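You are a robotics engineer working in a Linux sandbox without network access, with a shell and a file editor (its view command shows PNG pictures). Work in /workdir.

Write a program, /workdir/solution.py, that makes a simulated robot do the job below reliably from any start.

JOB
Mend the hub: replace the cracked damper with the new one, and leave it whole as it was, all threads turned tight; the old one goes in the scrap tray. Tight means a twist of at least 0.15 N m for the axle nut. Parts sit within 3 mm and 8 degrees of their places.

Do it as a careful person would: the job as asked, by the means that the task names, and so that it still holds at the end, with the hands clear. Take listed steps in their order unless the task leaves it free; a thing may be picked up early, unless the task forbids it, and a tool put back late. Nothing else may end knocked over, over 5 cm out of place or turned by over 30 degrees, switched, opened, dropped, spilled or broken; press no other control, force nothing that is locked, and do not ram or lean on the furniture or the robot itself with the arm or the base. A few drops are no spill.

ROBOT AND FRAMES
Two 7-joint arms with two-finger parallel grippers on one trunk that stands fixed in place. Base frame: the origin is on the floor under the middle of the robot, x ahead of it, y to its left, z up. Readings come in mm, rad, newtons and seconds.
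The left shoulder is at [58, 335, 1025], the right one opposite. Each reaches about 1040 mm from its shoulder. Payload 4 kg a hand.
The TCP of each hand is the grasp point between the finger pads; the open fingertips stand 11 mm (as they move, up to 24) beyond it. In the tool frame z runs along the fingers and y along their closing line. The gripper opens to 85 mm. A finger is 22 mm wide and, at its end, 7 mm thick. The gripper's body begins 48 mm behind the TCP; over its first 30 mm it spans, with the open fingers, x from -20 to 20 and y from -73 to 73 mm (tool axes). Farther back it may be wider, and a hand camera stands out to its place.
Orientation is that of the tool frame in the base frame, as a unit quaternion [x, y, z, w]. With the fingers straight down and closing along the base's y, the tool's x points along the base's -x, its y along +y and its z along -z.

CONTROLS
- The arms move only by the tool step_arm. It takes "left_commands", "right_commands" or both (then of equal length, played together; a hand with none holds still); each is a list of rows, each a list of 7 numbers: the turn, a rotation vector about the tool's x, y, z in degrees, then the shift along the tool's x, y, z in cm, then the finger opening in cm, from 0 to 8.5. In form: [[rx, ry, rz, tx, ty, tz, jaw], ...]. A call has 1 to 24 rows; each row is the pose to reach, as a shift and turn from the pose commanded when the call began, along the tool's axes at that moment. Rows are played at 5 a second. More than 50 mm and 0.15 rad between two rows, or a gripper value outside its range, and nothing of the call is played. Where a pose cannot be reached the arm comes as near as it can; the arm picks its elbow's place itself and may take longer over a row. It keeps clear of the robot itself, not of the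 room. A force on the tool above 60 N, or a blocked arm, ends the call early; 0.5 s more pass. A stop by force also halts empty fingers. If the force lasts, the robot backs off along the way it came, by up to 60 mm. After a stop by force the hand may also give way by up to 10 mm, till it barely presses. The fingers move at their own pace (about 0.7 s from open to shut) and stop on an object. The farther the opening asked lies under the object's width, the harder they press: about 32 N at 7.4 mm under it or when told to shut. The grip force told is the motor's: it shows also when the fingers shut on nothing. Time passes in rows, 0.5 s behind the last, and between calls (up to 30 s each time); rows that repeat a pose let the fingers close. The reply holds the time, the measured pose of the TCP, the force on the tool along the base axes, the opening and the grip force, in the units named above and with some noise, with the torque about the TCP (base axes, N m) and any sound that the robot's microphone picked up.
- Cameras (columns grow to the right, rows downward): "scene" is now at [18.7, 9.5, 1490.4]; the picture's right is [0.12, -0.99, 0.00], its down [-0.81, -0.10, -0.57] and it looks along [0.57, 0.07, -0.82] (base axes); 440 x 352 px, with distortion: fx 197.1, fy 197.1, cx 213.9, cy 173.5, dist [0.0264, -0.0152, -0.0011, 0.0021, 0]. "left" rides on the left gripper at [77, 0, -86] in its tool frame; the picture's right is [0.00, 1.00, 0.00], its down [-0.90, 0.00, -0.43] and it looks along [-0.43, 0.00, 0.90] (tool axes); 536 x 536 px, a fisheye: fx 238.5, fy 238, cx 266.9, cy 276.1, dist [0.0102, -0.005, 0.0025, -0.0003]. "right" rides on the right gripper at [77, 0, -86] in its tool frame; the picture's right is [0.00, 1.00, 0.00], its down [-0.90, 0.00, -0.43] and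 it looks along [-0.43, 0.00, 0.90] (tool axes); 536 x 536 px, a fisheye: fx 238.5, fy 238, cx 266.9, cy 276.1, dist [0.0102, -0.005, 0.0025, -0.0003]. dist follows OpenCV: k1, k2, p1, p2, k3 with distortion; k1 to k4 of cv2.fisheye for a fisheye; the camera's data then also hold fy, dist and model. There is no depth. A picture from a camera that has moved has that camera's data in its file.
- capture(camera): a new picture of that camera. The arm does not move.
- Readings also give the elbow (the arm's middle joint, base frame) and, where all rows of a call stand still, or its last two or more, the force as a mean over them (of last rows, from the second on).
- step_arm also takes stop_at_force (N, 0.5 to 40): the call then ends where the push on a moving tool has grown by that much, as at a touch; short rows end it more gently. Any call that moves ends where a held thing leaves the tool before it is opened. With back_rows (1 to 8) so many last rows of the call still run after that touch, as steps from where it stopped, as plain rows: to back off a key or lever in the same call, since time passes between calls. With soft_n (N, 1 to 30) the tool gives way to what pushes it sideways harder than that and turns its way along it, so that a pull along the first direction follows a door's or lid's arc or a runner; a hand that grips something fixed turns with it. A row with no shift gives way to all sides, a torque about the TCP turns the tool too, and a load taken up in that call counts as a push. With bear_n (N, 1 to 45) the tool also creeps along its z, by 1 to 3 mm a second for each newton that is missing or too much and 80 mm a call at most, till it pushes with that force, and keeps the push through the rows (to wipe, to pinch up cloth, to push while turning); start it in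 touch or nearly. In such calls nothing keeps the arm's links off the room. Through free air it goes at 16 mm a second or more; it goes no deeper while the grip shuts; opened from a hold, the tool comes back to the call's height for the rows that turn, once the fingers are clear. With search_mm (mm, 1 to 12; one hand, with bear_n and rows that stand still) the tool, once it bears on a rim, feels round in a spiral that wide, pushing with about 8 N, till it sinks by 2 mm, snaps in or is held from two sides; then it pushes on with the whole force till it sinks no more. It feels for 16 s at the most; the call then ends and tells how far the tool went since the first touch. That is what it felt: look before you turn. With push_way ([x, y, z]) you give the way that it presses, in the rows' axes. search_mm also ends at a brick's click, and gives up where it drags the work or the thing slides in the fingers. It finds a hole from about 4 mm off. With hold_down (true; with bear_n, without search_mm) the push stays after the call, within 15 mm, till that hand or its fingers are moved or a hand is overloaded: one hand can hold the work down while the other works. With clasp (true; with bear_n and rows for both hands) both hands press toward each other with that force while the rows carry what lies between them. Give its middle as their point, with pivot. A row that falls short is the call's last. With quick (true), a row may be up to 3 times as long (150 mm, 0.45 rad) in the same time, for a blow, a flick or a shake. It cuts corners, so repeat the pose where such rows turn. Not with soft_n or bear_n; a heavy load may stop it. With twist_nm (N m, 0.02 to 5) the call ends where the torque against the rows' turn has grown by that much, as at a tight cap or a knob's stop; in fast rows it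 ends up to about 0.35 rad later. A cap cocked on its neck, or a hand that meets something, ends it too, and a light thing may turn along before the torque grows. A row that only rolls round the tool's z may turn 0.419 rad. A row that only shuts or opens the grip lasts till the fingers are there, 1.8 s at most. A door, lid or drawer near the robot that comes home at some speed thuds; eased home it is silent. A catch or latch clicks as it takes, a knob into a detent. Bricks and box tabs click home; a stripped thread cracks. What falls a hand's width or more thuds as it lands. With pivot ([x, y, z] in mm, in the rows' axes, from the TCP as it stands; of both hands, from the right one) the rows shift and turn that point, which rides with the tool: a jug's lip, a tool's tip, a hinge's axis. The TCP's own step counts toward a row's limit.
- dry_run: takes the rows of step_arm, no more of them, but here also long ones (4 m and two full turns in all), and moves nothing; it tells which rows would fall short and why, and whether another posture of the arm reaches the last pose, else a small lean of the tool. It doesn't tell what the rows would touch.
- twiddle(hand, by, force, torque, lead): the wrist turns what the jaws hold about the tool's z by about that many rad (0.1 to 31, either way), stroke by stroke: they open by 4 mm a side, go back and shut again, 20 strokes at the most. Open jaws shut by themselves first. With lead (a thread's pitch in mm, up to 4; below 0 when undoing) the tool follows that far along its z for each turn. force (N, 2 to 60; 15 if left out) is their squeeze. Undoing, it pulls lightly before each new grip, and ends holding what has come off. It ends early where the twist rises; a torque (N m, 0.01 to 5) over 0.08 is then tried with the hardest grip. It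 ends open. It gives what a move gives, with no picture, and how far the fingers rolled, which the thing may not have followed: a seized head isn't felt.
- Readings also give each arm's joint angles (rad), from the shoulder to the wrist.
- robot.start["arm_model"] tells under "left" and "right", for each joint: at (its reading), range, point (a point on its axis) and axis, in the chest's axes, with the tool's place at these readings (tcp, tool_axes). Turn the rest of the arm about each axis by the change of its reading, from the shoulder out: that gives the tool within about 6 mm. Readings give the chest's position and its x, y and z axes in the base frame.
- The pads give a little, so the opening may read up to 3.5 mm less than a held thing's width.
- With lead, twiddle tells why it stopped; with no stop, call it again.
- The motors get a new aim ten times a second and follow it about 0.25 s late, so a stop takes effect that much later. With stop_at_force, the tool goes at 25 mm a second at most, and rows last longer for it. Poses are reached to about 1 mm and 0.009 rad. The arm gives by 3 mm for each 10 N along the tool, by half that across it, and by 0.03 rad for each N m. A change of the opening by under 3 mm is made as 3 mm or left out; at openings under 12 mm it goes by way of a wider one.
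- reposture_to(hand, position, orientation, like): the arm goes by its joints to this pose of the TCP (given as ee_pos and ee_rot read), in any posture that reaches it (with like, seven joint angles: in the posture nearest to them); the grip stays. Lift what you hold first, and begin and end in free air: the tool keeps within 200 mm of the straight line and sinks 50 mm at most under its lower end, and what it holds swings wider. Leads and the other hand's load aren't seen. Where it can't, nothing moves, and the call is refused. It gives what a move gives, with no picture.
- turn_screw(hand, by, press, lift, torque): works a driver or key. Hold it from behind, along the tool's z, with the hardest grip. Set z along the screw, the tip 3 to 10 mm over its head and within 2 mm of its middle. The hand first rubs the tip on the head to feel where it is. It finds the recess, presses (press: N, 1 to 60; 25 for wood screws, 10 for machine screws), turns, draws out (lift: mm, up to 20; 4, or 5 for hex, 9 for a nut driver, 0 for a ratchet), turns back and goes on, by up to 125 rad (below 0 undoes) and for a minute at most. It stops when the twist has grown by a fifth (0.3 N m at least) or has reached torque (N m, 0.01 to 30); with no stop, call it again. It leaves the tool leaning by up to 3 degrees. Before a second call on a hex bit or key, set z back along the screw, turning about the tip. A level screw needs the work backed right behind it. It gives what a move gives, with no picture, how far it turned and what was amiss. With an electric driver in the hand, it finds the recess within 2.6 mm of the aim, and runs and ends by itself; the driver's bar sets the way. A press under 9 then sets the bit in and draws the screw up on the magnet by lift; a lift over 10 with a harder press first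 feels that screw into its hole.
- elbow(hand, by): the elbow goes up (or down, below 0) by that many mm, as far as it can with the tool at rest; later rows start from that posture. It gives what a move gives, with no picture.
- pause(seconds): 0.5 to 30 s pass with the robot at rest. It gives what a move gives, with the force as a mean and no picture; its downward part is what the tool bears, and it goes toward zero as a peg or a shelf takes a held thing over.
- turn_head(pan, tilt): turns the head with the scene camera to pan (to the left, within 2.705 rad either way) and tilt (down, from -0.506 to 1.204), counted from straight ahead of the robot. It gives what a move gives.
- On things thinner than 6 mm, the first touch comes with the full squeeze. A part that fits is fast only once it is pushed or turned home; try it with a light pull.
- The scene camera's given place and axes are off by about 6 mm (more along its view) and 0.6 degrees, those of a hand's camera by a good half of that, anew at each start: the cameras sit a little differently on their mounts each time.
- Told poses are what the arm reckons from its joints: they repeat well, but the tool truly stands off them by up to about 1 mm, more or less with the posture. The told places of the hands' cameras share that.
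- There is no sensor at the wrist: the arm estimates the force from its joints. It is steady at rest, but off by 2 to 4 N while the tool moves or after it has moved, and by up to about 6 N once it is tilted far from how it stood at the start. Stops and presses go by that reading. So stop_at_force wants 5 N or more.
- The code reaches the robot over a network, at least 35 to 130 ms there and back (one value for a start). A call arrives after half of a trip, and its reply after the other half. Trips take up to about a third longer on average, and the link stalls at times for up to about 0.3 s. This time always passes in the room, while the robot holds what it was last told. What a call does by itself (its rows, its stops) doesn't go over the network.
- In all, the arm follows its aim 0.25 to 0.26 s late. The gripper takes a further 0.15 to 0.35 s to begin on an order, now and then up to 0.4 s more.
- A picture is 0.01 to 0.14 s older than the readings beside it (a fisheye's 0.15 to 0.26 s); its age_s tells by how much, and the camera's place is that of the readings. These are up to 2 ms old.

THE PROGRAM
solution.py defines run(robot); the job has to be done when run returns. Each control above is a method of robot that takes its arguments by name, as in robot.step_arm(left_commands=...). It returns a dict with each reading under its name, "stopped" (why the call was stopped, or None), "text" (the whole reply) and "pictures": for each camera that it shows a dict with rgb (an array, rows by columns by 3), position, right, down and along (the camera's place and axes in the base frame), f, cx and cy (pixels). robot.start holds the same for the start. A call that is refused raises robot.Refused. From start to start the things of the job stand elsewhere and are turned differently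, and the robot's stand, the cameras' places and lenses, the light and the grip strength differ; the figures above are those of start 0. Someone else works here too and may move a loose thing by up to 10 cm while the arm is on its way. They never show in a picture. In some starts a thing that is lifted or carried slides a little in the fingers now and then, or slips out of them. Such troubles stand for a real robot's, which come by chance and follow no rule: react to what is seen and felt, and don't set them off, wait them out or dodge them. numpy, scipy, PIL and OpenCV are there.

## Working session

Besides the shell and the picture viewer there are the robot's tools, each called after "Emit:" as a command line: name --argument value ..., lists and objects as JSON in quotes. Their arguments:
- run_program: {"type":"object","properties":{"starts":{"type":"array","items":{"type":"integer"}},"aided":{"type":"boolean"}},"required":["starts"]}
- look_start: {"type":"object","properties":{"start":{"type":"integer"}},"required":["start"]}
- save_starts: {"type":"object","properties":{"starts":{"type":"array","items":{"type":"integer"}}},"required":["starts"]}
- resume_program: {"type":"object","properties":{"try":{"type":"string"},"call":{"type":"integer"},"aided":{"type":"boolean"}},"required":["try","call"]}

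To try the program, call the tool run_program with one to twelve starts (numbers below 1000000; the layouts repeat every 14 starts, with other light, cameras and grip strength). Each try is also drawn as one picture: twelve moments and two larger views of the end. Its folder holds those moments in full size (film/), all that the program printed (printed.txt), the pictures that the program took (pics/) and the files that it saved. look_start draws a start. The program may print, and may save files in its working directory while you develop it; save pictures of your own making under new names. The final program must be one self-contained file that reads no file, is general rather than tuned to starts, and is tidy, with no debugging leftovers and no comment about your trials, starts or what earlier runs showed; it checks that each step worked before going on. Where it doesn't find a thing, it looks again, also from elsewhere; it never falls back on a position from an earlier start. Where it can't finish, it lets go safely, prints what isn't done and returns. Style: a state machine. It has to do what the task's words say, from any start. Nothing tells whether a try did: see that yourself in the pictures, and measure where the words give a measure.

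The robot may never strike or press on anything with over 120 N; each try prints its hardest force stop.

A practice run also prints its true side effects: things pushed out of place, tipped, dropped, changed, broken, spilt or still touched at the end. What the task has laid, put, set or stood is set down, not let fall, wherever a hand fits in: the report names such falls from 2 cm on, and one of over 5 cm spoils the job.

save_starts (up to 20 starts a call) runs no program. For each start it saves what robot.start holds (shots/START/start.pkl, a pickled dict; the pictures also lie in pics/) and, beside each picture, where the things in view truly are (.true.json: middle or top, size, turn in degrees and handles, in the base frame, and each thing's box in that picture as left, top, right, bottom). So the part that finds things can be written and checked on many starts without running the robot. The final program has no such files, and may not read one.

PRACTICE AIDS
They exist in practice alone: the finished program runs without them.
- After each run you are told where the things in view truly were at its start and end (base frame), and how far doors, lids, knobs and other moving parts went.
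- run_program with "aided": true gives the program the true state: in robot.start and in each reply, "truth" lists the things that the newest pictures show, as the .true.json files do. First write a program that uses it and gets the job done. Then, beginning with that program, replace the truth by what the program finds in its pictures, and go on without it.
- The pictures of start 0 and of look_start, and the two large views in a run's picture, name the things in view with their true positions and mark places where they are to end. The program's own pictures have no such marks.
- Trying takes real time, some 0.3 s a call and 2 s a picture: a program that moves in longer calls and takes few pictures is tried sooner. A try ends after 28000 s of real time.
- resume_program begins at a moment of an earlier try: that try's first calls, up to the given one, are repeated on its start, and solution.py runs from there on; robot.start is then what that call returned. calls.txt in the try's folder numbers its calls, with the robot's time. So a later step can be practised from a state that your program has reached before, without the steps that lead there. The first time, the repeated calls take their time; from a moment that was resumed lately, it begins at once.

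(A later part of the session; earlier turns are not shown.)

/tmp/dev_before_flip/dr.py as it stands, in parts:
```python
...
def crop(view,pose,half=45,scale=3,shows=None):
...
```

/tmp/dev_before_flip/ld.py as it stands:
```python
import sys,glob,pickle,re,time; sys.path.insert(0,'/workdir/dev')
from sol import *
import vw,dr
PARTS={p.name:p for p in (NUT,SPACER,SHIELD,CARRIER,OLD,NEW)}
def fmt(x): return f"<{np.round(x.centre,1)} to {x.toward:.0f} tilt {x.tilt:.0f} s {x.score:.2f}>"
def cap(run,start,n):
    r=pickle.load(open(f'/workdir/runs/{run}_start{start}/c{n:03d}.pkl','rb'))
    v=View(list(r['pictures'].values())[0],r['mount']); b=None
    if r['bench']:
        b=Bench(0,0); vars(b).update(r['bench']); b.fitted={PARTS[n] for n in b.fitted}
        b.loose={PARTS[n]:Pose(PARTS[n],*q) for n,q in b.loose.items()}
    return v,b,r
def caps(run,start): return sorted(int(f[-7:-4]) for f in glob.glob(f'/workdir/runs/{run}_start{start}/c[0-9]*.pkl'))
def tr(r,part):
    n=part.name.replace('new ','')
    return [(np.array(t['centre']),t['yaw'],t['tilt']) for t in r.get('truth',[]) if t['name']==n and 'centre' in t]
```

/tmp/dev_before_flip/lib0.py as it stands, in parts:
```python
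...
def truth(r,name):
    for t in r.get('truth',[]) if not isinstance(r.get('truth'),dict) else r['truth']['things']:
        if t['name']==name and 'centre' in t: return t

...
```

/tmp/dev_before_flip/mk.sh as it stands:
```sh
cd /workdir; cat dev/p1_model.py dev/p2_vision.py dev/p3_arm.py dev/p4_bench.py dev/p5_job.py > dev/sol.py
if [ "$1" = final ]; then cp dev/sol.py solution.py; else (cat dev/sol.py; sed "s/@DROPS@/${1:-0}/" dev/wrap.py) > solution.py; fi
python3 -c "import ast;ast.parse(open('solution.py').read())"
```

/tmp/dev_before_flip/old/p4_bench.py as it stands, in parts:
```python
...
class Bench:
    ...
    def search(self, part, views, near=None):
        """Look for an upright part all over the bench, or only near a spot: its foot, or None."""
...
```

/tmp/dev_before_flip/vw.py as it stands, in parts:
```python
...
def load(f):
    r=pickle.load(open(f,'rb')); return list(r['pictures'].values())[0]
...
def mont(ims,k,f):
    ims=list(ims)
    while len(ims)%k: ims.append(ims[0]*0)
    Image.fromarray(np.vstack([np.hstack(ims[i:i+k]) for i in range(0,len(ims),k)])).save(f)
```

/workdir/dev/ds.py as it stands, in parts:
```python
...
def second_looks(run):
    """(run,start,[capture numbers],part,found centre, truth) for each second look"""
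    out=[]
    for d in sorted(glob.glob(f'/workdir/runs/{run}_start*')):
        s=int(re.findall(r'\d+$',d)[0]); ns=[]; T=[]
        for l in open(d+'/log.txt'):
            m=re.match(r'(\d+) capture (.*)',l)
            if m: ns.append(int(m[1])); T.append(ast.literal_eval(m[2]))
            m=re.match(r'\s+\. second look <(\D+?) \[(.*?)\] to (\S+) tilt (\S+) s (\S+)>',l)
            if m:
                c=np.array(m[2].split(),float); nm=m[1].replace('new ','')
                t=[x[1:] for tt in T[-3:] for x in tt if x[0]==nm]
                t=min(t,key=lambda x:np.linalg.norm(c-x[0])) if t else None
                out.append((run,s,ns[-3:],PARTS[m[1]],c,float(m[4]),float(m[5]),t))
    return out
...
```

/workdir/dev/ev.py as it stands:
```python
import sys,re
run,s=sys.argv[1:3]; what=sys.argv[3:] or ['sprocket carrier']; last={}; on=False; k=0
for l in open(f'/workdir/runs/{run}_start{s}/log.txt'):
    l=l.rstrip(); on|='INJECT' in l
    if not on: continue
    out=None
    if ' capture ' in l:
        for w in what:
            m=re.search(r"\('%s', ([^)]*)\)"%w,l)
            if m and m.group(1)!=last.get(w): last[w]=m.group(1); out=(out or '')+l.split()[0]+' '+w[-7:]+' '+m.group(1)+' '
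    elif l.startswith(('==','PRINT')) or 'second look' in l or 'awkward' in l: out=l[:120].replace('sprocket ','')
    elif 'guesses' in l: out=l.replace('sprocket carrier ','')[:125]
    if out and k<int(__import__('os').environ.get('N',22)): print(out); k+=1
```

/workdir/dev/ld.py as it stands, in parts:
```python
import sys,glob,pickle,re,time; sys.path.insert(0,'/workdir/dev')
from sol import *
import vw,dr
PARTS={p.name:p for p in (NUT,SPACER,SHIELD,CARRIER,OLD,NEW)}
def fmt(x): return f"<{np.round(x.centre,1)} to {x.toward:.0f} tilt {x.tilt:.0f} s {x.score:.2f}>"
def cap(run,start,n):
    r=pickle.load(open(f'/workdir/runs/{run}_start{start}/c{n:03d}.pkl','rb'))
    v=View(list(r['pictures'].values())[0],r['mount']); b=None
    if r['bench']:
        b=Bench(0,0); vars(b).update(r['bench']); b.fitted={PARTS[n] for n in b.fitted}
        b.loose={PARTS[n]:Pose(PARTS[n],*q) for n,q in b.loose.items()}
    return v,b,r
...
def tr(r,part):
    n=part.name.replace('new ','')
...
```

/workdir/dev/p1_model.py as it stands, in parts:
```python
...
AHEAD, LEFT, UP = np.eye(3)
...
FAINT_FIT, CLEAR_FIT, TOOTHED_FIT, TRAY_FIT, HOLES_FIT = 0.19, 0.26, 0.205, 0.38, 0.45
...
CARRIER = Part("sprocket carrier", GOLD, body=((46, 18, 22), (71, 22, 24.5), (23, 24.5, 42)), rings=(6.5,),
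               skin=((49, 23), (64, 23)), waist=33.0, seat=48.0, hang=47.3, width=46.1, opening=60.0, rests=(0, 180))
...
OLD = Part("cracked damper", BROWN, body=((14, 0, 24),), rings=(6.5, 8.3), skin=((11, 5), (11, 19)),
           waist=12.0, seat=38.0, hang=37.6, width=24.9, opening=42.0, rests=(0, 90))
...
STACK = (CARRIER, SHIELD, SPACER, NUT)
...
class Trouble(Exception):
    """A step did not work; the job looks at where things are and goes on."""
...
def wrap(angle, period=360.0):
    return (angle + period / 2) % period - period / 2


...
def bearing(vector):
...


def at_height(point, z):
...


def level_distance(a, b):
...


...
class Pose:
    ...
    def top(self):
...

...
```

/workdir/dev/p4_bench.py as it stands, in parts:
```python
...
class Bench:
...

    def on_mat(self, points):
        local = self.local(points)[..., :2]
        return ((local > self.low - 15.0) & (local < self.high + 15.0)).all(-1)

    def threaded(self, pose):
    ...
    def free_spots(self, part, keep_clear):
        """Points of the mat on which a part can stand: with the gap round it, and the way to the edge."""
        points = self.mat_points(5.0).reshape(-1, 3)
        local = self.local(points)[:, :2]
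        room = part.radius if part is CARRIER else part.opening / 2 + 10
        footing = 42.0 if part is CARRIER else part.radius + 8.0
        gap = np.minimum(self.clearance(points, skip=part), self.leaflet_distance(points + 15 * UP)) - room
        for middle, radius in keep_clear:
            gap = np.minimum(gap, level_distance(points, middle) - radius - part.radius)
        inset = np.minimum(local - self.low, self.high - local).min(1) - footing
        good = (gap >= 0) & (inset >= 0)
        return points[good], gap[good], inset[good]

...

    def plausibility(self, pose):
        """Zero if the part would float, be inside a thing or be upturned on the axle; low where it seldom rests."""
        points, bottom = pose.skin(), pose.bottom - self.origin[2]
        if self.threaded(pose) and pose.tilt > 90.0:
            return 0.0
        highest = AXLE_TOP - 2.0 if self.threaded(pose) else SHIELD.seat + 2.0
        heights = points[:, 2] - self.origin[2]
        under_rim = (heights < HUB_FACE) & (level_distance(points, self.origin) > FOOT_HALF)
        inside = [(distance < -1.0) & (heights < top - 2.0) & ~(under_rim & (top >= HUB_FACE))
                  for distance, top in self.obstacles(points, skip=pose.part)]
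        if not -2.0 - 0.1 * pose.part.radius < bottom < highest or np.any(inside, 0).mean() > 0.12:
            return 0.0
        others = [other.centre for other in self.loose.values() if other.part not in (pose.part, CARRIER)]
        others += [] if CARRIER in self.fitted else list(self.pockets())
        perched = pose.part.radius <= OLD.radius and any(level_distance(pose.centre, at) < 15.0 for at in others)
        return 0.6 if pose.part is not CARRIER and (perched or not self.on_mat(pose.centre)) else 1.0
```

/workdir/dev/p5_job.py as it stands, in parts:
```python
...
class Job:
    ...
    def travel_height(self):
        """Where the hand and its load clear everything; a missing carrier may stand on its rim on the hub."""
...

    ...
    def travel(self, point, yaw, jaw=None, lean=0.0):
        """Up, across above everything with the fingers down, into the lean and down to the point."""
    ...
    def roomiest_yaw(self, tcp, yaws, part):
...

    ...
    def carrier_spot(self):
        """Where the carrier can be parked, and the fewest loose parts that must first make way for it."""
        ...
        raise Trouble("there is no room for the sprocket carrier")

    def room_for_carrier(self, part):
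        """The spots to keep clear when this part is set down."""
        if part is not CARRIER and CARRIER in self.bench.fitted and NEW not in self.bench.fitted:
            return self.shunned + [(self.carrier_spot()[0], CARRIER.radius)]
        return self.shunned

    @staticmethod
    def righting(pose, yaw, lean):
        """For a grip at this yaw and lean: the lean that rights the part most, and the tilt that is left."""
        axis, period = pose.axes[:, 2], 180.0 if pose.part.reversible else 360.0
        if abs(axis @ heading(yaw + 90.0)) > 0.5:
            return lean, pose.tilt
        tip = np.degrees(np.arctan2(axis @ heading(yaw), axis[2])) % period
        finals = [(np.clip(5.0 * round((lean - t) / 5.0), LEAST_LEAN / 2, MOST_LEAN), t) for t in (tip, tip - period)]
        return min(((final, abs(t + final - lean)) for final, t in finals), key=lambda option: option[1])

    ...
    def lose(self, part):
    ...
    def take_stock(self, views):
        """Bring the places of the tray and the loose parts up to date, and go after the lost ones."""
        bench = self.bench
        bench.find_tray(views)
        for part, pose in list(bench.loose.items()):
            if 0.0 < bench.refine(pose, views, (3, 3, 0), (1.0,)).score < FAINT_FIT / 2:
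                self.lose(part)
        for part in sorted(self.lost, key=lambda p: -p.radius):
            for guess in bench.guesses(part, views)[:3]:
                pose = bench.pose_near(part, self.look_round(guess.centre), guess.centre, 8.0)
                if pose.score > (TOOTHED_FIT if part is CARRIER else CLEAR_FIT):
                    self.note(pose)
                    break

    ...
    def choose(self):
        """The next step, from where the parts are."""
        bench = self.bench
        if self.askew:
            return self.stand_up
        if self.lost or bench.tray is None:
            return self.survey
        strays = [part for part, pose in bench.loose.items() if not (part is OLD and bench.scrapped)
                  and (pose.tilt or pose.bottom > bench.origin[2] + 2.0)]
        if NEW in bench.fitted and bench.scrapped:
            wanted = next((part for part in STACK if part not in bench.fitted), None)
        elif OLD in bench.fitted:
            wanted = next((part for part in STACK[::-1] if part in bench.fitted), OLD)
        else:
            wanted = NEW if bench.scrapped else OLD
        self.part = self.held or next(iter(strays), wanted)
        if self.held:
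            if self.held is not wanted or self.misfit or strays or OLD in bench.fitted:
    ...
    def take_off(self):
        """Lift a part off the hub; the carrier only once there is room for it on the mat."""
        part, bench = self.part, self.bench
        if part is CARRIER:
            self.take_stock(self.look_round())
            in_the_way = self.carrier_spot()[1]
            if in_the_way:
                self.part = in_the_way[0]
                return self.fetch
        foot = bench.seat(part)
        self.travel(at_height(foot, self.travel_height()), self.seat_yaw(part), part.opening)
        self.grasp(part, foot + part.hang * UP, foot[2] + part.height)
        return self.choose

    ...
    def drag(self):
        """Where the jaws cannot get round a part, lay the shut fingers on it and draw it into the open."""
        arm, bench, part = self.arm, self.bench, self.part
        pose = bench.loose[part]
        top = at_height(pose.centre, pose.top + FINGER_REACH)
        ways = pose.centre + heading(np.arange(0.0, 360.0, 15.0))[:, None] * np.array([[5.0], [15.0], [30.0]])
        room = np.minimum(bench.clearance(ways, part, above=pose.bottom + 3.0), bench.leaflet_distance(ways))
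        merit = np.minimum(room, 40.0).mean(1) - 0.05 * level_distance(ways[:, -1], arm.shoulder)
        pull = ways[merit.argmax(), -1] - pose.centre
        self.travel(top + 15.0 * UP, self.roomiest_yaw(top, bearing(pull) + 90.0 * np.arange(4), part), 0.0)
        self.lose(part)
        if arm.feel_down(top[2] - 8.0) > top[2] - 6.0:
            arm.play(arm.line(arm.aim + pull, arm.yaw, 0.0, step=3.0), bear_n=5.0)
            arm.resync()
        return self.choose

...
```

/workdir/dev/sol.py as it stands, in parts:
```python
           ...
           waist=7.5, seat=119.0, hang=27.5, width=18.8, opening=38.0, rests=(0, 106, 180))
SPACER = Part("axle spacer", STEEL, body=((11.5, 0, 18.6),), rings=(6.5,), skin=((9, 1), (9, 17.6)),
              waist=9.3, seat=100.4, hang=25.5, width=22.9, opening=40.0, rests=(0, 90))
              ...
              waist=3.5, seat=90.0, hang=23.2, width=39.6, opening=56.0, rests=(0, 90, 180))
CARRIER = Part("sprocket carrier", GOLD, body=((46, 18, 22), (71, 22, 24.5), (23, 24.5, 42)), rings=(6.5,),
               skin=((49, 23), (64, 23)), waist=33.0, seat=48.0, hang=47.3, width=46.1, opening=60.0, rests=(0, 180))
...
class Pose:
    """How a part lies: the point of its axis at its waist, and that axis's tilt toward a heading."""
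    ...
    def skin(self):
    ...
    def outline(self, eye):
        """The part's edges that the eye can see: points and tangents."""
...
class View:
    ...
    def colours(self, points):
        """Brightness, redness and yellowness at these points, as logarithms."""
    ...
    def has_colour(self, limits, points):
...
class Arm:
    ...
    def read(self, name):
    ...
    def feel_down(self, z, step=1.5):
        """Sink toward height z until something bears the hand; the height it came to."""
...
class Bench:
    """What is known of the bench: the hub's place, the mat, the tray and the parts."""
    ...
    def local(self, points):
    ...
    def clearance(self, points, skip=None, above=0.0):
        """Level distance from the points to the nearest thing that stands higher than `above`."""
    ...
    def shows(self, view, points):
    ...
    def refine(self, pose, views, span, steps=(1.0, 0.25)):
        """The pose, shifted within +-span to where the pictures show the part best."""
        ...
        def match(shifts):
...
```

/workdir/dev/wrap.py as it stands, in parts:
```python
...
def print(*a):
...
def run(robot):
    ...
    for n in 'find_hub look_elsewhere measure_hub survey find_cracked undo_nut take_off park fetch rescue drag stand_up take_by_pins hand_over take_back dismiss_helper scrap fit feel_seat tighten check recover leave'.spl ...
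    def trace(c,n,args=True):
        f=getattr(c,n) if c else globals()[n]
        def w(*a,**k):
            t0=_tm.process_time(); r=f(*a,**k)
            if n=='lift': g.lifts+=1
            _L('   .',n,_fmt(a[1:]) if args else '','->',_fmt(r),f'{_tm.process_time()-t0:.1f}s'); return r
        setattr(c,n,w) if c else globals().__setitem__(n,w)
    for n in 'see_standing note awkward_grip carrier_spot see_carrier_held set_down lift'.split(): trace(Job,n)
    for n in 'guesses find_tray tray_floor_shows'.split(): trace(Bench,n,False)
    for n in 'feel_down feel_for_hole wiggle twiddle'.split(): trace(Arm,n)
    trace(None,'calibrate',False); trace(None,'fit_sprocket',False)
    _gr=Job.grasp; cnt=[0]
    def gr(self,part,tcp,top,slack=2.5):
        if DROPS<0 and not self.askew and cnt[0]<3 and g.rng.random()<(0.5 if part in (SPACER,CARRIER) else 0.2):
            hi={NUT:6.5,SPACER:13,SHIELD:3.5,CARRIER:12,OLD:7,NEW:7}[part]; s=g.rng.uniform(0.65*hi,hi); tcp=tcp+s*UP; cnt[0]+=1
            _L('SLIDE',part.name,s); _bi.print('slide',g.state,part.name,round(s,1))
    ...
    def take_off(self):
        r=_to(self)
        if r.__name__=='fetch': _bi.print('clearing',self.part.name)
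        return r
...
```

```bash
cd /workdir && N=200 python3 dev/ev.py 053 11 'axle spacer' | grep -v "^== \(recover\|survey\|park\|take_off\|fit\|feel\|fetch\|scrap\)" | sed 's/axle spacer //g' | sed -n '4,50p' | cut -c1-110
```

```text
   . second look <axle nut [391.8 580.5 819.9] to 0 tilt 0 s 0.31>
PRINT park: the held thing left the tool (injected)
75  spacer [523.0, 618.0, 749.0], -133.0, 180 
   . guesses  -> (<[524.1 616.8 749.2] to 0 tilt 0 s 0.40>, <[481.8 421.  773.2] to 0 tilt 0 s 0.27>,
   . second look <[520.6 618.8 751.4] to 71 tilt 90 s 0.39>
== rescue 85
   . awkward_grip (<[520.6 618.8 751.4] to 71 tilt 90 s 0.39>) -> None 0.4s
== drag 85
PRINT drag: stopped in row 7 (left hand): the force on the tool passed its limit at 60 N (the readings are fro
   . guesses  -> (<[523.  617.8 751.4] to 74 tilt 90 s 0.36>, <[269.6 531.7 751.4] to 120 tilt 90 s 0
   . second look <[524.  617.3 749.2] to 0 tilt 0 s 0.36>
== find_cracked cracked damper 136
PRINT scrap: the held thing left the tool (injected)
   . guesses  -> (<cracked damper [425.3 561.4 804.9] to 28 tilt 90 s 0.25>, <cracked damper [609.1 455.8 778.
   . second look <cracked damper [425.8 561.9 804.9] to 28 tilt 90 s 0.26>
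== rescue cracked damper 161
   . awkward_grip (<cracked damper [425.8 561.9 804.9] to 28 tilt 90 s 0.26>) -> ([422.6 560.2 821. ], 208.00,
== stand_up cracked damper 168
   . guesses  -> (<cracked damper [378.2 434.9 751.9] to 0 tilt 0 s 0.34>, <cracked damper [375.1 452.4 753.9]
   . second look <cracked damper [377.7 435.9 751.9] to 0 tilt 0 s 0.34>
PRINT scrap: the held thing left the tool (injected)
   . guesses  -> (<cracked damper [338.4 484.2 755.9] to 0 tilt 0 s 0.35>, <cracked damper [553.3 499.5 778.4]
   . second look <cracked damper [338.4 484.2 755.9] to 0 tilt 0 s 0.35>
   . guesses  -> (<[643.7 443.  772.9] to 0 tilt 0 s 0.37>, <[636.  459.5 748.9] to 0 tilt 180 s 0.22>, <[649.
   . second look <carrier [643.7 443.  772.9] to 0 tilt 0 s 0.34>
== rescue 294
   . awkward_grip (<[524.  617.3 749.2] to 0 tilt 0 s 0.36>) -> ([534.9 620.2 766.8], 195.00, -10.00) 2.3s
== stand_up 302
314  spacer [554.0, 483.0, 752.0], -164.0, 90 
   . guesses  -> (<[262.6 447.2 751.4] to 40 tilt 90 s 0.24>, <[546.9 481.  751.4] to 12 tilt 90 s 0.
   . second look <[269.1 458.2 751.4] to 0 tilt 90 s 0.14>
   . second look <[547.4 480.  751.4] to 100 tilt 90 s 0.21>
   . second look <[252.1 364.2 751.4] to 166 tilt 90 s 0.12>
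   . guesses  -> (<[556.4 484.  751.4] to 111 tilt 90 s 0.31>, <[386.3 564.4 823.9] to 120 tilt 90 s 
   . second look <[546.9 480.5 751.4] to 17 tilt 90 s 0.23>
   . second look <[390.3 555.4 820.4] to 57 tilt 73 s 0.20>
   . second look <[265.  477.6 751.4] to -9 tilt 90 s 0.17>
   . guesses  -> (<[548.9 481.5 751.4] to 100 tilt 90 s 0.28>, <[254.9 463.6 751.4] to 143 tilt 90 s 
   . second look <[547.4 481.  751.4] to 103 tilt 90 s 0.20>
   . second look <[265.9 474.6 751.4] to 57 tilt 90 s 0.15>
   . second look <[550.3 496.  749.2] to 0 tilt 0 s 0.19>
   . guesses  -> (<[445.8 605.9 845.4] to 180 tilt 69 s 0.33>, <[276.5 537.3 751.4] to 106 tilt 90 s 
   . second look <[437.8 613.9 839.2] to 0 tilt 0 s 0.09>
   . second look <[285.5 534.8 751.4] to 137 tilt 90 s 0.19>
   . second look <[435.9 646.2 823.9] to 87 tilt 60 s 0.13>
   . guesses  -> (<[547.9 482.  751.4] to 109 tilt 90 s 0.31>, <[525.3 602.4 829.9] to 85 tilt 37 s 0
   . second look <[547.4 480.5 751.4] to 106 tilt 90 s 0.19>
```

```bash
cd /workdir && python3 - <<'E'
import sys; sys.path.insert(0,'/workdir/dev')
from ld import *
ns=[n for n in caps('053',11) if 312<n<345]; print(ns)
C=[cap('053',11,n) for n in ns]
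c=np.array([554.,483,751.4]); ims=[]
for v,b,r in C[:12]:
    p=b.refine(Pose(SPACER,c,106,90),[v],(4,4,0),(1.,))
    print(round(np.linalg.norm(v.eye-c)),fmt(p),tr(r,SPACER),np.round(b.shows(v,p.outline(v.eye)[0]).mean(),2),np.round(v.has_colour(SPACER.colour+b.white,p.skin()).mean(),2),np.round(np.median(v.colours(p.skin()),0)-b.white,2))
    ims.append(dr.crop(v,p,half=34,scale=3))
vw.mont(ims,6,'dev/o.png')
E
```

```text
[314, 316, 318, 320, 322, 324, 326, 328, 330, 332, 334, 336, 338, 340, 342, 344]
269 <[550.  480.  751.4] to 106 tilt 90 s 0.21> [(array([554., 483., 752.]), -164.0, 90)] 1.0 1.0 [-0.2   0.01 -0.  ]
267 <[553.  483.  751.4] to 106 tilt 90 s 0.18> [(array([554., 483., 752.]), -164.0, 90)] 1.0 1.0 [-0.21  0.03  0.02]
258 <[552.  483.  751.4] to 106 tilt 90 s 0.21> [(array([554., 483., 752.]), -164.0, 90)] 1.0 0.95 [-0.26  0.01 -0.01]
442 <[554.  483.  751.4] to 106 tilt 90 s 0.00> [(array([554., 483., 752.]), -164.0, 90)] 0.0 0.5 [-0.89  0.03  0.01]
334 <[554.  483.  751.4] to 106 tilt 90 s 0.00> [(array([554., 483., 752.]), -164.0, 90)] 0.0 0.6 [-0.39  0.01 -0.02]
391 <[551.  482.  751.4] to 106 tilt 90 s 0.28> [(array([554., 483., 752.]), -164.0, 90)] 1.0 1.0 [-0.11  0.02 -0.  ]
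265 <[555.  482.  751.4] to 106 tilt 90 s 0.18> [(array([554., 483., 752.]), -164.0, 90)] 1.0 1.0 [-0.24  0.03  0.01]
262 <[558.  483.  751.4] to 106 tilt 90 s 0.24> [(array([554., 483., 752.]), -164.0, 90)] 1.0 1.0 [-0.09  0.02 -0.  ]
265 <[550.  480.  751.4] to 106 tilt 90 s 0.22> [(array([554., 483., 752.]), -164.0, 90)] 1.0 1.0 [-0.15  0.01 -0.01]
458 <[554.  483.  751.4] to 106 tilt 90 s 0.00> [(array([554., 483., 752.]), -164.0, 90)] 0.0 0.0 [-1.61  0.07  0.04]
380 <[558.  486.  751.4] to 106 tilt 90 s 0.32> [(array([554., 483., 752.]), -164.0, 90)] 0.52 1.0 [0.05 0.02 0.01]
398 <[550.  482.  751.4] to 106 tilt 90 s 0.26> [(array([554., 483., 752.]), -164.0, 90)] 1.0 1.0 [-0.2   0.01 -0.01]
```

View /workdir/dev/o.png

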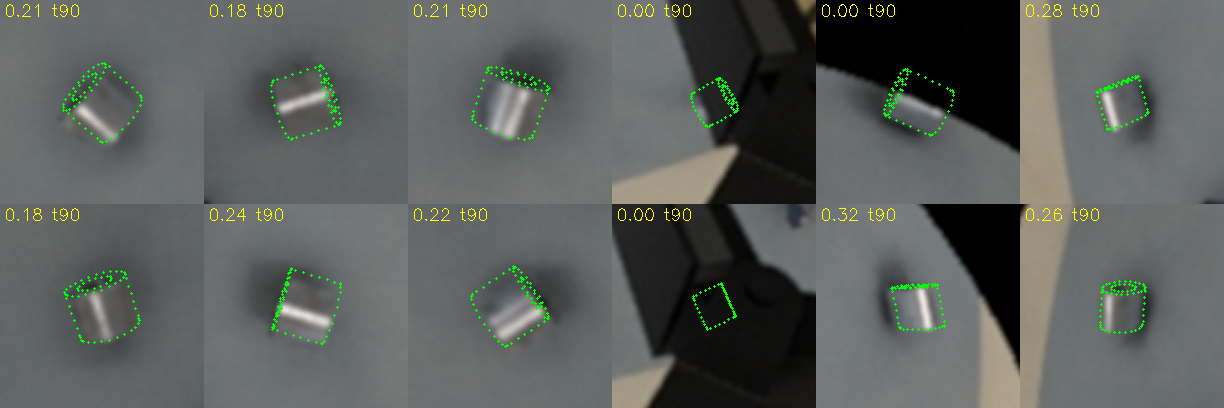

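```bash
cd /workdir && cat > dev/t18.py <<'E'
import sys; sys.path.insert(0,'/workdir/dev')
from ld import *
import os,collections
rows=[]
for f in sorted(glob.glob('/workdir/runs/0[345]*_start*/log.txt')):
    d=os.path.dirname(f); lastcap=None; truth={}
    for l in open(f):
        m=re.match(r'(\d+) capture (.*)',l)
        if m:
            lastcap=int(m.group(1)); T=eval(m.group(2))
            for name in {t[0] for t in T}: truth[name]=[np.array(t[1]) for t in T if t[0]==name]
        m=re.search(r'second look <(.*?) \[(.*?)\] to (\S+) tilt (\S+) s ([\d.]+)>',l)
        if m and truth and 0.13<=float(m.group(5))<0.265 and m.group(1)!='sprocket carrier':
            try: r=pickle.load(open(f'{d}/c{lastcap:03d}.pkl','rb'))
            except Exception: continue
            if 'bench' not in r or not r['bench']: continue
            b=Bench(0,0); vars(b).update(r['bench']); b.fitted={PARTS[n] for n in b.fitted}; b.loose={PARTS[n]:Pose(PARTS[n],*q) for n,q in b.loose.items()}
            part=PARTS[m.group(1)]; c=np.array(m.group(2).split(),float)
            err=min([np.linalg.norm(c-t) for t in truth.get(part.name.replace('new ',''),[])]+[999])
            loc=b.local(c)[:2]; inset=np.minimum(loc-b.low,b.high-loc).min()
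            rows.append((part.name,float(m.group(5)),round(err),round(float(b.clearance(c,part))-part.radius),round(inset-part.radius),round(c[2]-b.origin[2]),int(m.group(4)),d[-11:]))
print(len(rows),'true',sum(r[2]<12 for r in rows))
op=[r for r in rows if r[3]>3 and r[4]>3]
print('open',len(op))
for r in sorted(op,key=lambda r:-r[1]): print(r)
print('true but not open'); 
for r in rows:
    if r[2]<12 and r not in op: print(r)
E
timeout 550 python3 dev/t18.py | cut -c1-100 | head -90
```

```text
212 true 7
open 8
('axle spacer', 0.23, 8, 48, 67, 11, 90, '053_start11')
('axle spacer', 0.21, 7, 49, 66, 11, 90, '053_start11')
('axle spacer', 0.21, 4, 49, 62, 9, 0, '053_start11')
('axle spacer', 0.21, 1, 52, 59, 11, 90, '053_start11')
('axle spacer', 0.2, 7, 48, 66, 11, 90, '053_start11')
('axle spacer', 0.19, 14, 40, 64, 9, 0, '053_start11')
('axle spacer', 0.19, 7, 49, 66, 11, 90, '053_start11')
('axle spacer', 0.18, 12, 47, 56, 11, 90, '053_start11')
true but not open
('cracked damper', 0.26, 6, -44, 108, 65, 90, '053_start11')
```

```bash
cd /workdir && python3 - <<'E' | cut -c1-130 | head -75
import re
on=0; last=None
for l in open('/workdir/runs/053_start10/log.txt'):
    on+='INJECT new' in l
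    if not on: continue
    l=l.rstrip()
    if ' capture ' in l:
        T=eval(l.split(' ',2)[2]); t=[(x[0][:3],[int(v) for v in x[1]],x[3]) for x in T if 'damper' in x[0] and not (x[1][2]==790 and x[3]==0 and x[0]=='damper')]
        if t and t!=last and not(last and all(a in last for a in t)): print(l.split()[0],t); last=t
    elif l.startswith(('PRINT','== drag','== stand','== scrap','== fit')): print(l[:90])
    elif 'awkward' in l: print(l.replace('   . awkward_grip','AG').replace('new damper','')[:120])
E
```

```text
PRINT fit: the held thing left the tool (injected)
129 [('dam', [306, -591, 14], 90), ('cra', [544, 76, 756], 0)]
AG (< [6.390e+02 3.000e-01 8.186e+02] to 180 tilt 63 s 0.28>) -> ([6.289e+02 3.000e-01 8.307e+02], 180.00, 40.00) 0.2s
PRINT rescue: the jaws did not shut on the new damper
AG (< [638.    2.3 804.6] to 54 tilt 90 s 0.28>) -> ([ 6.421e+02 -6.000e-01  8.203e+02], 144.00, 0.00) 0.3s
PRINT rescue: the fingers came down on something at the new damper
AG (< [642.   -1.2 821.1] to -6 tilt 105 s 0.26>) -> ([ 6.320e+02 -1.000e-01  8.332e+02], 173.95, 40.00) 0.3s
PRINT rescue: the jaws did not shut on the new damper
AG (< [638.5   2.3 804.6] to 57 tilt 90 s 0.26>) -> None 0.3s
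== drag new damper 268
AG (< [563.9  23.3 753.6] to 108 tilt 90 s 0.27>) -> None 0.4s
AG (<cracked damper [544.3  76.7 755.6] to 0 tilt 0 s 0.49>) -> ([544.3  76.7 771.3], 90.00, 0.00) 2.4s
== stand_up cracked damper 403
PRINT stand_up: stopped in row 5 (right hand): the held thing left the tool; the commanded
411 [('dam', [306, -591, 14], 90), ('cra', [572, -196, 754], 90)]
AG (< [563.9  23.3 753.6] to 108 tilt 90 s 0.27>) -> None 0.4s
== drag new damper 421
AG (<cracked damper [ 572.1 -195.8  753.6] to 0 tilt 90 s 0.42>) -> ([ 573.5 -195.8  769.3], 180.00, -5.00) 0.4s
== stand_up cracked damper 500
512 [('dam', [306, -591, 14], 90), ('cra', [598, -202, 752], 180)]
AG (< [6.375e+02 3.000e-01 8.306e+02] to -168 tilt 76 s 0.27>) -> ([636.4   5.4 847.5], 102.49, -10.00) 0.3s
PRINT rescue: the jaws did not shut on the new damper
AG (< [630.5 -27.7 804.6] to 100 tilt 90 s 0.26>) -> None 0.3s
== drag new damper 622
PRINT drag: stopped in row 3 (right hand): the force on the tool passed its limit at 60 N 
PRINT survey: not found: new damper
PRINT Not done: the new damper is not fitted; the sprocket carrier is not fitted; the dust
```

```bash
cd /workdir && python3 - <<'E'
def sub(f,a,b):
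    s=open(f).read(); assert s.count(a)==1,(f,a,s.count(a)); open(f,'w').write(s.replace(a,b))
M,B,J='dev/p1_model.py','dev/p4_bench.py','dev/p5_job.py'
sub(B,'''    def on_mat(self, points):
        local = self.local(points)[..., :2]
        return ((local > self.low - 15.0) & (local < self.high + 15.0)).all(-1)
''','''    def inset(self, points):
        """How far points lie inside the mat's edges."""
        local = self.local(points)[..., :2]
        return np.minimum(local - self.low, self.high - local).min(-1)

    def on_mat(self, points):
        return self.inset(points) > -15.0
''')
sub(B,'''        local = self.local(points)[:, :2]
        room = part''','''        room = part''')
sub(B,"inset = np.minimum(local - self.low, self.high - local).min(1) - footing","inset = self.inset(points) - footing")
sub(B,'''    def plausibility(self, pose):''','''    def convincing(self, pose):
        """Whether the pictures show a part well enough; on the bare mat even a faint outline is no chance match."""
        if pose.part is CARRIER:
            return pose.score > TOOTHED_FIT
        room = min(self.clearance(pose.centre, skip=pose.part), self.inset(pose.centre)) - pose.part.radius
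        return pose.score > (FAINT_FIT if room > 8.0 else CLEAR_FIT)

    def plausibility(self, pose):''')
sub(J,"if pose.score > (TOOTHED_FIT if part is CARRIER else CLEAR_FIT):","if bench.convincing(pose):")
sub(J,'''        self.travel(top + 15.0 * UP, self.roomiest_yaw(top, bearing(pull) + 90.0 * np.arange(4), part), 0.0)
        self.lose(part)
''','''        yaw = self.roomiest_yaw(top, bearing(pull) + 90.0 * np.arange(4), part)
        self.travel(at_height(top, self.travel_height()), yaw, 0.0)
        self.lose(part)
        if arm.feel_down(top[2] + 10.0, step=4.0) > top[2] + 12.0:
            raise Trouble(f"the fingers do not get down to the {part.name}")
''')
sub(J,'''        strays = [part for part, pose in bench.loose.items() if not (part is OLD and bench.scrapped)
                  and (pose.tilt or pose.bottom > bench.origin[2] + 2.0)]
''','''        strays = self.strays()
''')
sub(J,'''    @staticmethod
    def righting(''','''    def strays(self):
        """The loose parts that have to be moved before the work goes on."""
        bench = self.bench
        poses = [pose for part, pose in bench.loose.items() if not (part is OLD and bench.scrapped)]
        perched = [pose.part for pose in poses if pose.bottom > bench.origin[2] + 2.0]
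        if bench.fitted >= {CARRIER, OLD}:
            return perched + list(self.carrier_spot()[1])
        # While the carrier is off, the fingers can get at what its sprocket would hang over.
        overhang = 0.0 if CARRIER in bench.fitted else CARRIER.radius + 8.0
        return perched + [pose.part for pose in poses if pose.tilt or (
            pose.part in STACK[1:] and level_distance(pose.centre, bench.origin) < overhang + pose.part.radius)]

    @staticmethod
    def righting(''')
sub(J,'''            in_the_way = self.carrier_spot()[1]
            if in_the_way:
                self.part = in_the_way[0]
                return self.fetch
''','''            if self.strays():
                return self.choose
''')
W='dev/wrap.py'
sub(W,"if r.__name__=='fetch': _bi.print('clearing',self.part.name)","if r.__name__=='choose' and not self.held: _bi.print('clearing')")
sub(W,"awkward_grip carrier_spot see","awkward_grip see")
E
sh dev/mk.sh 1; python3 dev/tidy.py; sed -n '/def choose/,/def undo_nut/p' dev/p5_job.py; awk '$1>=294 && $1<=313' runs/053_start11/log.txt | sed -E 's/ F .* w / w /; s/ j .*el \[[^]]*\]//' | cut -c1-110 | grep -v capture
```

```text
long [] trailing []
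unused []
undefined set() lines 1760
    def choose(self):
        """The next step, from where the parts are."""
        bench = self.bench
        if self.askew:
            return self.stand_up
        if self.lost or bench.tray is None:
            return self.survey
        strays = self.strays()
        if NEW in bench.fitted and bench.scrapped:
            wanted = next((part for part in STACK if part not in bench.fitted), None)
        elif OLD in bench.fitted:
            wanted = next((part for part in STACK[::-1] if part in bench.fitted), OLD)
        else:
            wanted = NEW if bench.scrapped else OLD
        self.part = self.held or next(iter(strays), wanted)
        if self.held:
            if self.held is not wanted or self.misfit or strays or OLD in bench.fitted:
                return self.park
            return self.scrap if wanted is OLD else self.fit
        if self.part is None:
            return self.check if self.nut_tight else self.tighten
        if self.part is NUT and NUT in bench.loose and bench.threaded(bench.loose[NUT]):
            self.nut_turns = THREAD_TURNS       # it has dropped onto the axle, where the thread catches it
        elif self.part in bench.loose:
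            tilt = bench.loose[self.part].tilt
            return self.take_by_pins if self.part is CARRIER and tilt > 135.0 else self.rescue if tilt else self.fetch
        if self.part is OLD and bench.pocket is None:
            return self.find_cracked
        return self.undo_nut if self.part is NUT else self.take_off

    def undo_nut(self):
294 step_arm left 800.6 [452.9, 585.3, 874.3] w 16.4 0.0 ['stops so far: 1, the hardest at 60 N']
295 step_arm left 804.2 [452.4, 585.1, 915.6] w 16.4 0.0 ['stops so far: 1, the hardest at 60 N']
296 step_arm left 807.2 [534.9, 620.2, 915.5] w 40.4 0.0 ['stops so far: 1, the hardest at 60 N']
297 step_arm left 808.6 [535.1, 620.7, 915.9] w 40.4 0.0 ['stops so far: 1, the hardest at 60 N']
298 step_arm left 810.4 [534.5, 620.5, 826.9] w 40.4 0.1 ['stops so far: 1, the hardest at 60 N']
299 step_arm left 811.6 [534.4, 620.3, 789.6] w 40.4 0.1 ['stops so far: 1, the hardest at 60 N']
300 step_arm left 814.4 [534.6, 620.4, 767.0] w 40.4 0.1 ['stops so far: 1, the hardest at 60 N']
301 step_arm left 815.8 [534.6, 620.4, 767.1] w 22.8 38.1 ['stops so far: 1, the hardest at 60 N']
302 step_arm left 817.4 [534.6, 620.4, 787.2] w 22.8 37.8 ['stops so far: 1, the hardest at 60 N']
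303 step_arm left 821.9 [534.6, 620.5, 924.1] w 22.4 37.4 ['stops so far: 1, the hardest at 60 N']
304 step_arm left 823.3 [533.9, 620.1, 924.6] w 22.4 38.5 ['stops so far: 1, the hardest at 60 N']
305 step_arm left 826.7 [558.3, 462.5, 924.2] w 22.4 37.7 ['stops so far: 1, the hardest at 60 N']
306 step_arm left 828.1 [558.5, 462.1, 924.6] w 22.4 38.1 ['stops so far: 1, the hardest at 60 N']
307 step_arm left 830.3 [558.8, 462.8, 801.4] w 22.4 37.5 ['stops so far: 1, the hardest at 60 N']
308 step_arm left 834.9 [559.0, 462.4, 775.6] w 22.4 38.1 ['stops so far: 1, the hardest at 60 N', 'stopped in
309 step_arm left 836.3 [559.0, 462.4, 775.6] w 22.4 37.9 ['stops so far: 1, the hardest at 60 N', 'stopped in
310 step_arm left 837.5 [559.0, 462.4, 775.6] w 40.4 0.1 ['stops so far: 1, the hardest at 60 N']
311 step_arm left 839.3 [558.8, 462.5, 916.3] w 40.4 0.1 ['stops so far: 1, the hardest at 60 N']
312 step_arm left 840.7 [558.9, 462.8, 916.1] w 40.4 0.0 ['stops so far: 1, the hardest at 60 N']
313 step_arm left 842.9 [558.9, 462.5, 915.0] w 84.8 0.0 ['stops so far: 1, the hardest at 60 N']
```

Emit:
run_program --starts '[11,1,2,4,7,8,13,10]' --aided true

```text
start 11: the program ran to its end; ended at 962 s after 303 calls; force stops 0; side effects: none; picture: runs/054_start11/film.png
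truly, at the start (base frame, mm): damper middle [468.0, 411.0, 752.0], turned 50.0 degrees; sprocket carrier middle [452.0, 585.0, 809.0], turned 0.0 degrees; dust shield middle [452.0, 585.0, 835.0], turned 0.0 degrees; axle spacer middle [452.0, 585.0, 850.0], turned 0.0 degrees; axle nut middle [452.0, 585.0, 866.0], turned 0.0 degrees; scrap tray top [326.0, 495.0, 744.0], turned 15.0 degrees; scrap tray middle [326.0, 495.0, 753.0], turned 15.0 degrees; leaflet middle [473.0, 794.0, 873.0], turned 0.0 degrees
truly, at the end (base frame, mm): sprocket carrier middle [453.0, 585.0, 809.0], turned 0.0 degrees; dust shield middle [453.0, 585.0, 835.0], turned 0.0 degrees; axle spacer middle [452.0, 585.0, 850.0], turned 106.0 degrees; axle nut middle [452.0, 585.0, 866.0], turned 70.0 degrees; cracked damper middle [328.0, 496.0, 756.0], turned 66.0 degrees; scrap tray top [326.0, 495.0, 744.0], turned 15.0 degrees; scrap tray middle [326.0, 495.0, 753.0], turned 15.0 degrees
inject axle nut 9 h 151
inject axle spacer 127 h 48
inject cracked damper 46 h 68
inject new damper 74 h 68
The hub is mended.
calls 303 real 528 surveys 4 rescues 0 drags 0 flips 0

start 1: the program ran to its end; ended at 677 s after 233 calls; force stops 0; side effects: none; picture: runs/054_start1/film.png
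truly, at the start (base frame, mm): damper middle [558.0, 145.0, 752.0], turned -80.0 degrees; sprocket carrier middle [663.0, 23.0, 809.0], turned -45.0 degrees; dust shield middle [663.0, 23.0, 835.0], turned -45.0 degrees; axle nut middle [663.0, 23.0, 866.0], turned -45.0 degrees; scrap tray top [513.0, -18.0, 744.0], turned 65.0 degrees; scrap tray middle [513.0, -18.0, 753.0], turned 65.0 degrees
truly, at the end (base frame, mm): damper middle [696.0, 23.0, 790.0], turned -45.0 degrees; damper middle [663.0, 56.0, 790.0], turned -45.0 degrees; damper middle [558.0, 145.0, 752.0], turned -80.0 degrees; damper middle [663.0, -10.0, 790.0], turned -45.0 degrees; sprocket carrier middle [602.0, -132.0, 761.0], turned -45.0 degrees; dust shield middle [628.0, 141.0, 745.0], turned -98.0 degrees; axle spacer middle [425.0, 24.0, 749.0], turned -45.0 degrees; axle nut middle [554.0, 79.0, 747.0], turned -63.0 degrees; cracked damper middle [492.0, 107.0, 754.0], turned -173.0 degrees; scrap tray top [507.0, -17.0, 744.0], turned 68.0 degrees
inject dust shield 107 h 90
inject cracked damper 67 h 68
rescue: the fingers came down on something at the cracked damper
rescue: the jaws did not shut on the cracked damper
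stand_up: there is no room to stand the cracked damper up
Not done: the new damper is not fitted; the sprocket carrier is not fitted; the dust shield is not f
calls 233 real 353 surveys 6 rescues 5 drags 0 flips 0

start 2: the program ran to its end; ended at 1304 s after 454 calls; force stops 0; side effects: none; picture: runs/054_start2/film.png
truly, at the start (base frame, mm): damper middle [600.0, -24.0, 752.0], turned 86.0 degrees; sprocket carrier middle [663.0, 94.0, 809.0], turned -45.0 degrees; dust shield middle [663.0, 94.0, 835.0], turned -45.0 degrees; axle spacer middle [663.0, 94.0, 850.0], turned -45.0 degrees; axle nut middle [663.0, 94.0, 866.0], turned -45.0 degrees; scrap tray top [516.0, 58.0, 744.0], turned 133.0 degrees; scrap tray middle [516.0, 58.0, 753.0], turned 133.0 degrees
truly, at the end (base frame, mm): sprocket carrier middle [663.0, 94.0, 809.0], turned -44.0 degrees; dust shield middle [663.0, 94.0, 835.0], turned -7.0 degrees; axle spacer middle [663.0, 93.0, 850.0], turned -122.0 degrees; axle nut middle [663.0, 94.0, 866.0], turned 105.0 degrees; cracked damper middle [519.0, 57.0, 756.0], turned -3.0 degrees; scrap tray top [517.0, 57.0, 744.0], turned 133.0 degrees
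inject dust shield 100 h 90
inject new damper 84 h 68
rescue: the fingers came down on something at the dust shield
inject dust shield 18 h 151
inject axle spacer 17 h 151
The hub is mended.
calls 454 real 699 surveys 10 rescues 5 drags 0 flips 0

start 4: the program ran to its end; ended at 1067 s after 344 calls; force stops 0; side effects: none; picture: runs/054_start4/film.png
truly, at the start (base frame, mm): damper middle [500.0, -110.0, 752.0], turned -64.0 degrees; sprocket carrier middle [592.0, -48.0, 809.0], turned -45.0 degrees; dust shield middle [592.0, -48.0, 835.0], turned -45.0 degrees; axle nut middle [592.0, -48.0, 866.0], turned -45.0 degrees; scrap tray top [455.0, -6.0, 744.0], turned 45.0 degrees; scrap tray middle [455.0, -6.0, 753.0], turned 45.0 degrees; leaflet middle [740.0, 84.0, 873.0], turned -46.0 degrees
truly, at the end (base frame, mm): damper middle [559.0, -47.0, 790.0], turned -18.0 degrees; sprocket carrier middle [592.0, -47.0, 809.0], turned 45.0 degrees; dust shield middle [592.0, -47.0, 835.0], turned -45.0 degrees; axle spacer middle [592.0, -48.0, 850.0], turned -159.0 degrees; axle nut middle [592.0, -48.0, 866.0], turned -77.0 degrees; cracked damper middle [458.0, -4.0, 756.0], turned -91.0 degrees; scrap tray top [455.0, -5.0, 744.0], turned 45.0 degrees
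inject axle spacer 34 h 151
inject sprocket carrier 155 h 68
inject sprocket carrier 86 h 151
inject sprocket carrier 153 h 68
The hub is mended.
calls 344 real 583 surveys 6 rescues 2 drags 0 flips 0

start 7: the program ran to its end; ended at 1232 s after 517 calls; force stops 0; side effects: rh spacer on the floor; picture: runs/054_start7/film.png
truly, at the start (base frame, mm): damper middle [576.0, -25.0, 752.0], turned -105.0 degrees; sprocket carrier middle [698.0, -83.0, 809.0], turned -45.0 degrees; dust shield middle [698.0, -83.0, 835.0], turned -45.0 degrees; axle spacer middle [698.0, -83.0, 850.0], turned -45.0 degrees; axle nut middle [698.0, -83.0, 866.0], turned -45.0 degrees; scrap tray top [615.0, -217.0, 744.0], turned -4.0 degrees; scrap tray middle [615.0, -217.0, 753.0], turned -4.0 degrees
truly, at the end (base frame, mm): damper middle [665.0, -83.0, 790.0], turned -165.0 degrees; sprocket carrier middle [697.0, -83.0, 809.0], turned -135.0 degrees; dust shield middle [698.0, -82.0, 836.0], turned -34.0 degrees; axle nut middle [616.0, 33.0, 747.0], turned 0.0 degrees; cracked damper middle [617.0, -216.0, 756.0], turned -93.0 degrees; scrap tray top [616.0, -217.0, 744.0], turned -4.0 degrees
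inject axle spacer 80 h 90
inject sprocket carrier 17 h 151
inject cracked damper 74 h 68
inject sprocket carrier 0 h 151
stand_up: stopped in row 8 (right hand): the held thing left the tool
survey: not found: axle spacer
Not done: the axle spacer is not fitted; the axle nut is not fitted; the nut is not tightened.
calls 517 real 687 surveys 7 rescues 3 drags 0 flips 0

start 8: the program ran to its end; ended at 1407 s after 489 calls; force stops 0; side effects: none; picture: runs/054_start8/film.png
truly, at the start (base frame, mm): damper middle [680.0, -176.0, 752.0], turned 65.0 degrees; sprocket carrier middle [592.0, -48.0, 809.0], turned -45.0 degrees; dust shield middle [592.0, -48.0, 835.0], turned -45.0 degrees; axle spacer middle [592.0, -48.0, 850.0], turned -45.0 degrees; axle nut middle [592.0, -48.0, 866.0], turned -45.0 degrees; scrap tray top [463.0, -108.0, 744.0], turned 166.0 degrees; scrap tray middle [463.0, -108.0, 753.0], turned 166.0 degrees
truly, at the end (base frame, mm): sprocket carrier middle [591.0, -48.0, 809.0], turned -45.0 degrees; dust shield middle [592.0, -47.0, 835.0], turned 92.0 degrees; axle spacer middle [592.0, -47.0, 850.0], turned -45.0 degrees; axle nut middle [592.0, -48.0, 866.0], turned -73.0 degrees; cracked damper middle [422.0, -105.0, 756.0], turned 103.0 degrees; scrap tray top [402.0, -98.0, 744.0], turned 156.0 degrees
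inject dust shield 169 h 48
inject cracked damper 82 h 68
inject sprocket carrier 71 h 151
inject sprocket carrier 69 h 151
The hub is mended.
calls 489 real 780 surveys 9 rescues 4 drags 1 flips 1

start 13: the program ran to its end; ended at 1238 s after 421 calls; force stops 0; side effects: none; picture: runs/054_start13/film.png
truly, at the start (base frame, mm): damper middle [487.0, -214.0, 752.0], turned 45.0 degrees; sprocket carrier middle [556.0, -12.0, 809.0], turned -45.0 degrees; dust shield middle [556.0, -12.0, 835.0], turned -45.0 degrees; axle spacer middle [556.0, -12.0, 850.0], turned -45.0 degrees; axle nut middle [556.0, -12.0, 866.0], turned -45.0 degrees; scrap tray top [400.0, -19.0, 744.0], turned 121.0 degrees; leaflet middle [698.0, 117.0, 873.0], turned -43.0 degrees; scrap tray middle [400.0, -19.0, 753.0], turned 121.0 degrees
truly, at the end (base frame, mm): damper middle [524.0, -13.0, 790.0], turned -169.0 degrees; sprocket carrier middle [556.0, -13.0, 809.0], turned -45.0 degrees; dust shield middle [557.0, -12.0, 835.0], turned 37.0 degrees; axle spacer middle [557.0, -12.0, 850.0], turned -45.0 degrees; axle nut middle [556.0, -12.0, 866.0], turned -75.0 degrees; cracked damper middle [401.0, -17.0, 756.0], turned -28.0 degrees; scrap tray top [400.0, -18.0, 744.0], turned 122.0 degrees
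inject dust shield 17 h 151
inject cracked damper 104 h 68
inject cracked damper 148 h 48
inject new damper 33 h 79
The hub is mended.
calls 421 real 690 surveys 8 rescues 4 drags 0 flips 0

start 10: the program ran to its end; ended at 1361 s after 560 calls; force stops 0; side effects: rh bush2 on the floor; picture: runs/054_start10/film.png
truly, at the start (base frame, mm): damper middle [636.0, -190.0, 752.0], turned -27.0 degrees; sprocket carrier middle [627.0, -12.0, 809.0], turned -45.0 degrees; dust shield middle [627.0, -12.0, 835.0], turned -45.0 degrees; axle spacer middle [627.0, -12.0, 850.0], turned -45.0 degrees; axle nut middle [627.0, -12.0, 866.0], turned -45.0 degrees; scrap tray top [543.0, 74.0, 744.0], turned 24.0 degrees; scrap tray middle [543.0, 74.0, 753.0], turned 24.0 degrees
truly, at the end (base frame, mm): damper middle [660.0, -12.0, 790.0], turned -45.0 degrees; damper middle [628.0, 21.0, 790.0], turned -59.0 degrees; damper middle [446.0, -307.0, 14.0], turned 79.0 degrees; damper middle [627.0, -45.0, 790.0], turned -45.0 degrees; sprocket carrier middle [422.0, -21.0, 761.0], turned -45.0 degrees; dust shield middle [689.0, -128.0, 745.0], turned -120.0 degrees; axle spacer middle [577.0, -127.0, 749.0], turned -180.0 degrees; axle nut middle [521.0, -77.0, 747.0], turned -90.0 degrees; cracked damper middle [546.0, 76.0, 756.0], turned 76.0 degrees; scrap tray top [544.0, 76.0, 744.0], turned 24.0 degrees
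inject dust shield 134 h 48
inject new damper 53 h 111
rescue: the jaws did not shut on the new damper
rescue: the fingers came down on something at the new damper
rescue: the jaws did not shut on the new damper
Not done: the new damper is not fitted; the sprocket carrier is not fitted; the dust shield is not f
calls 560 real 777 surveys 9 rescues 8 drags 0 flips 0
```

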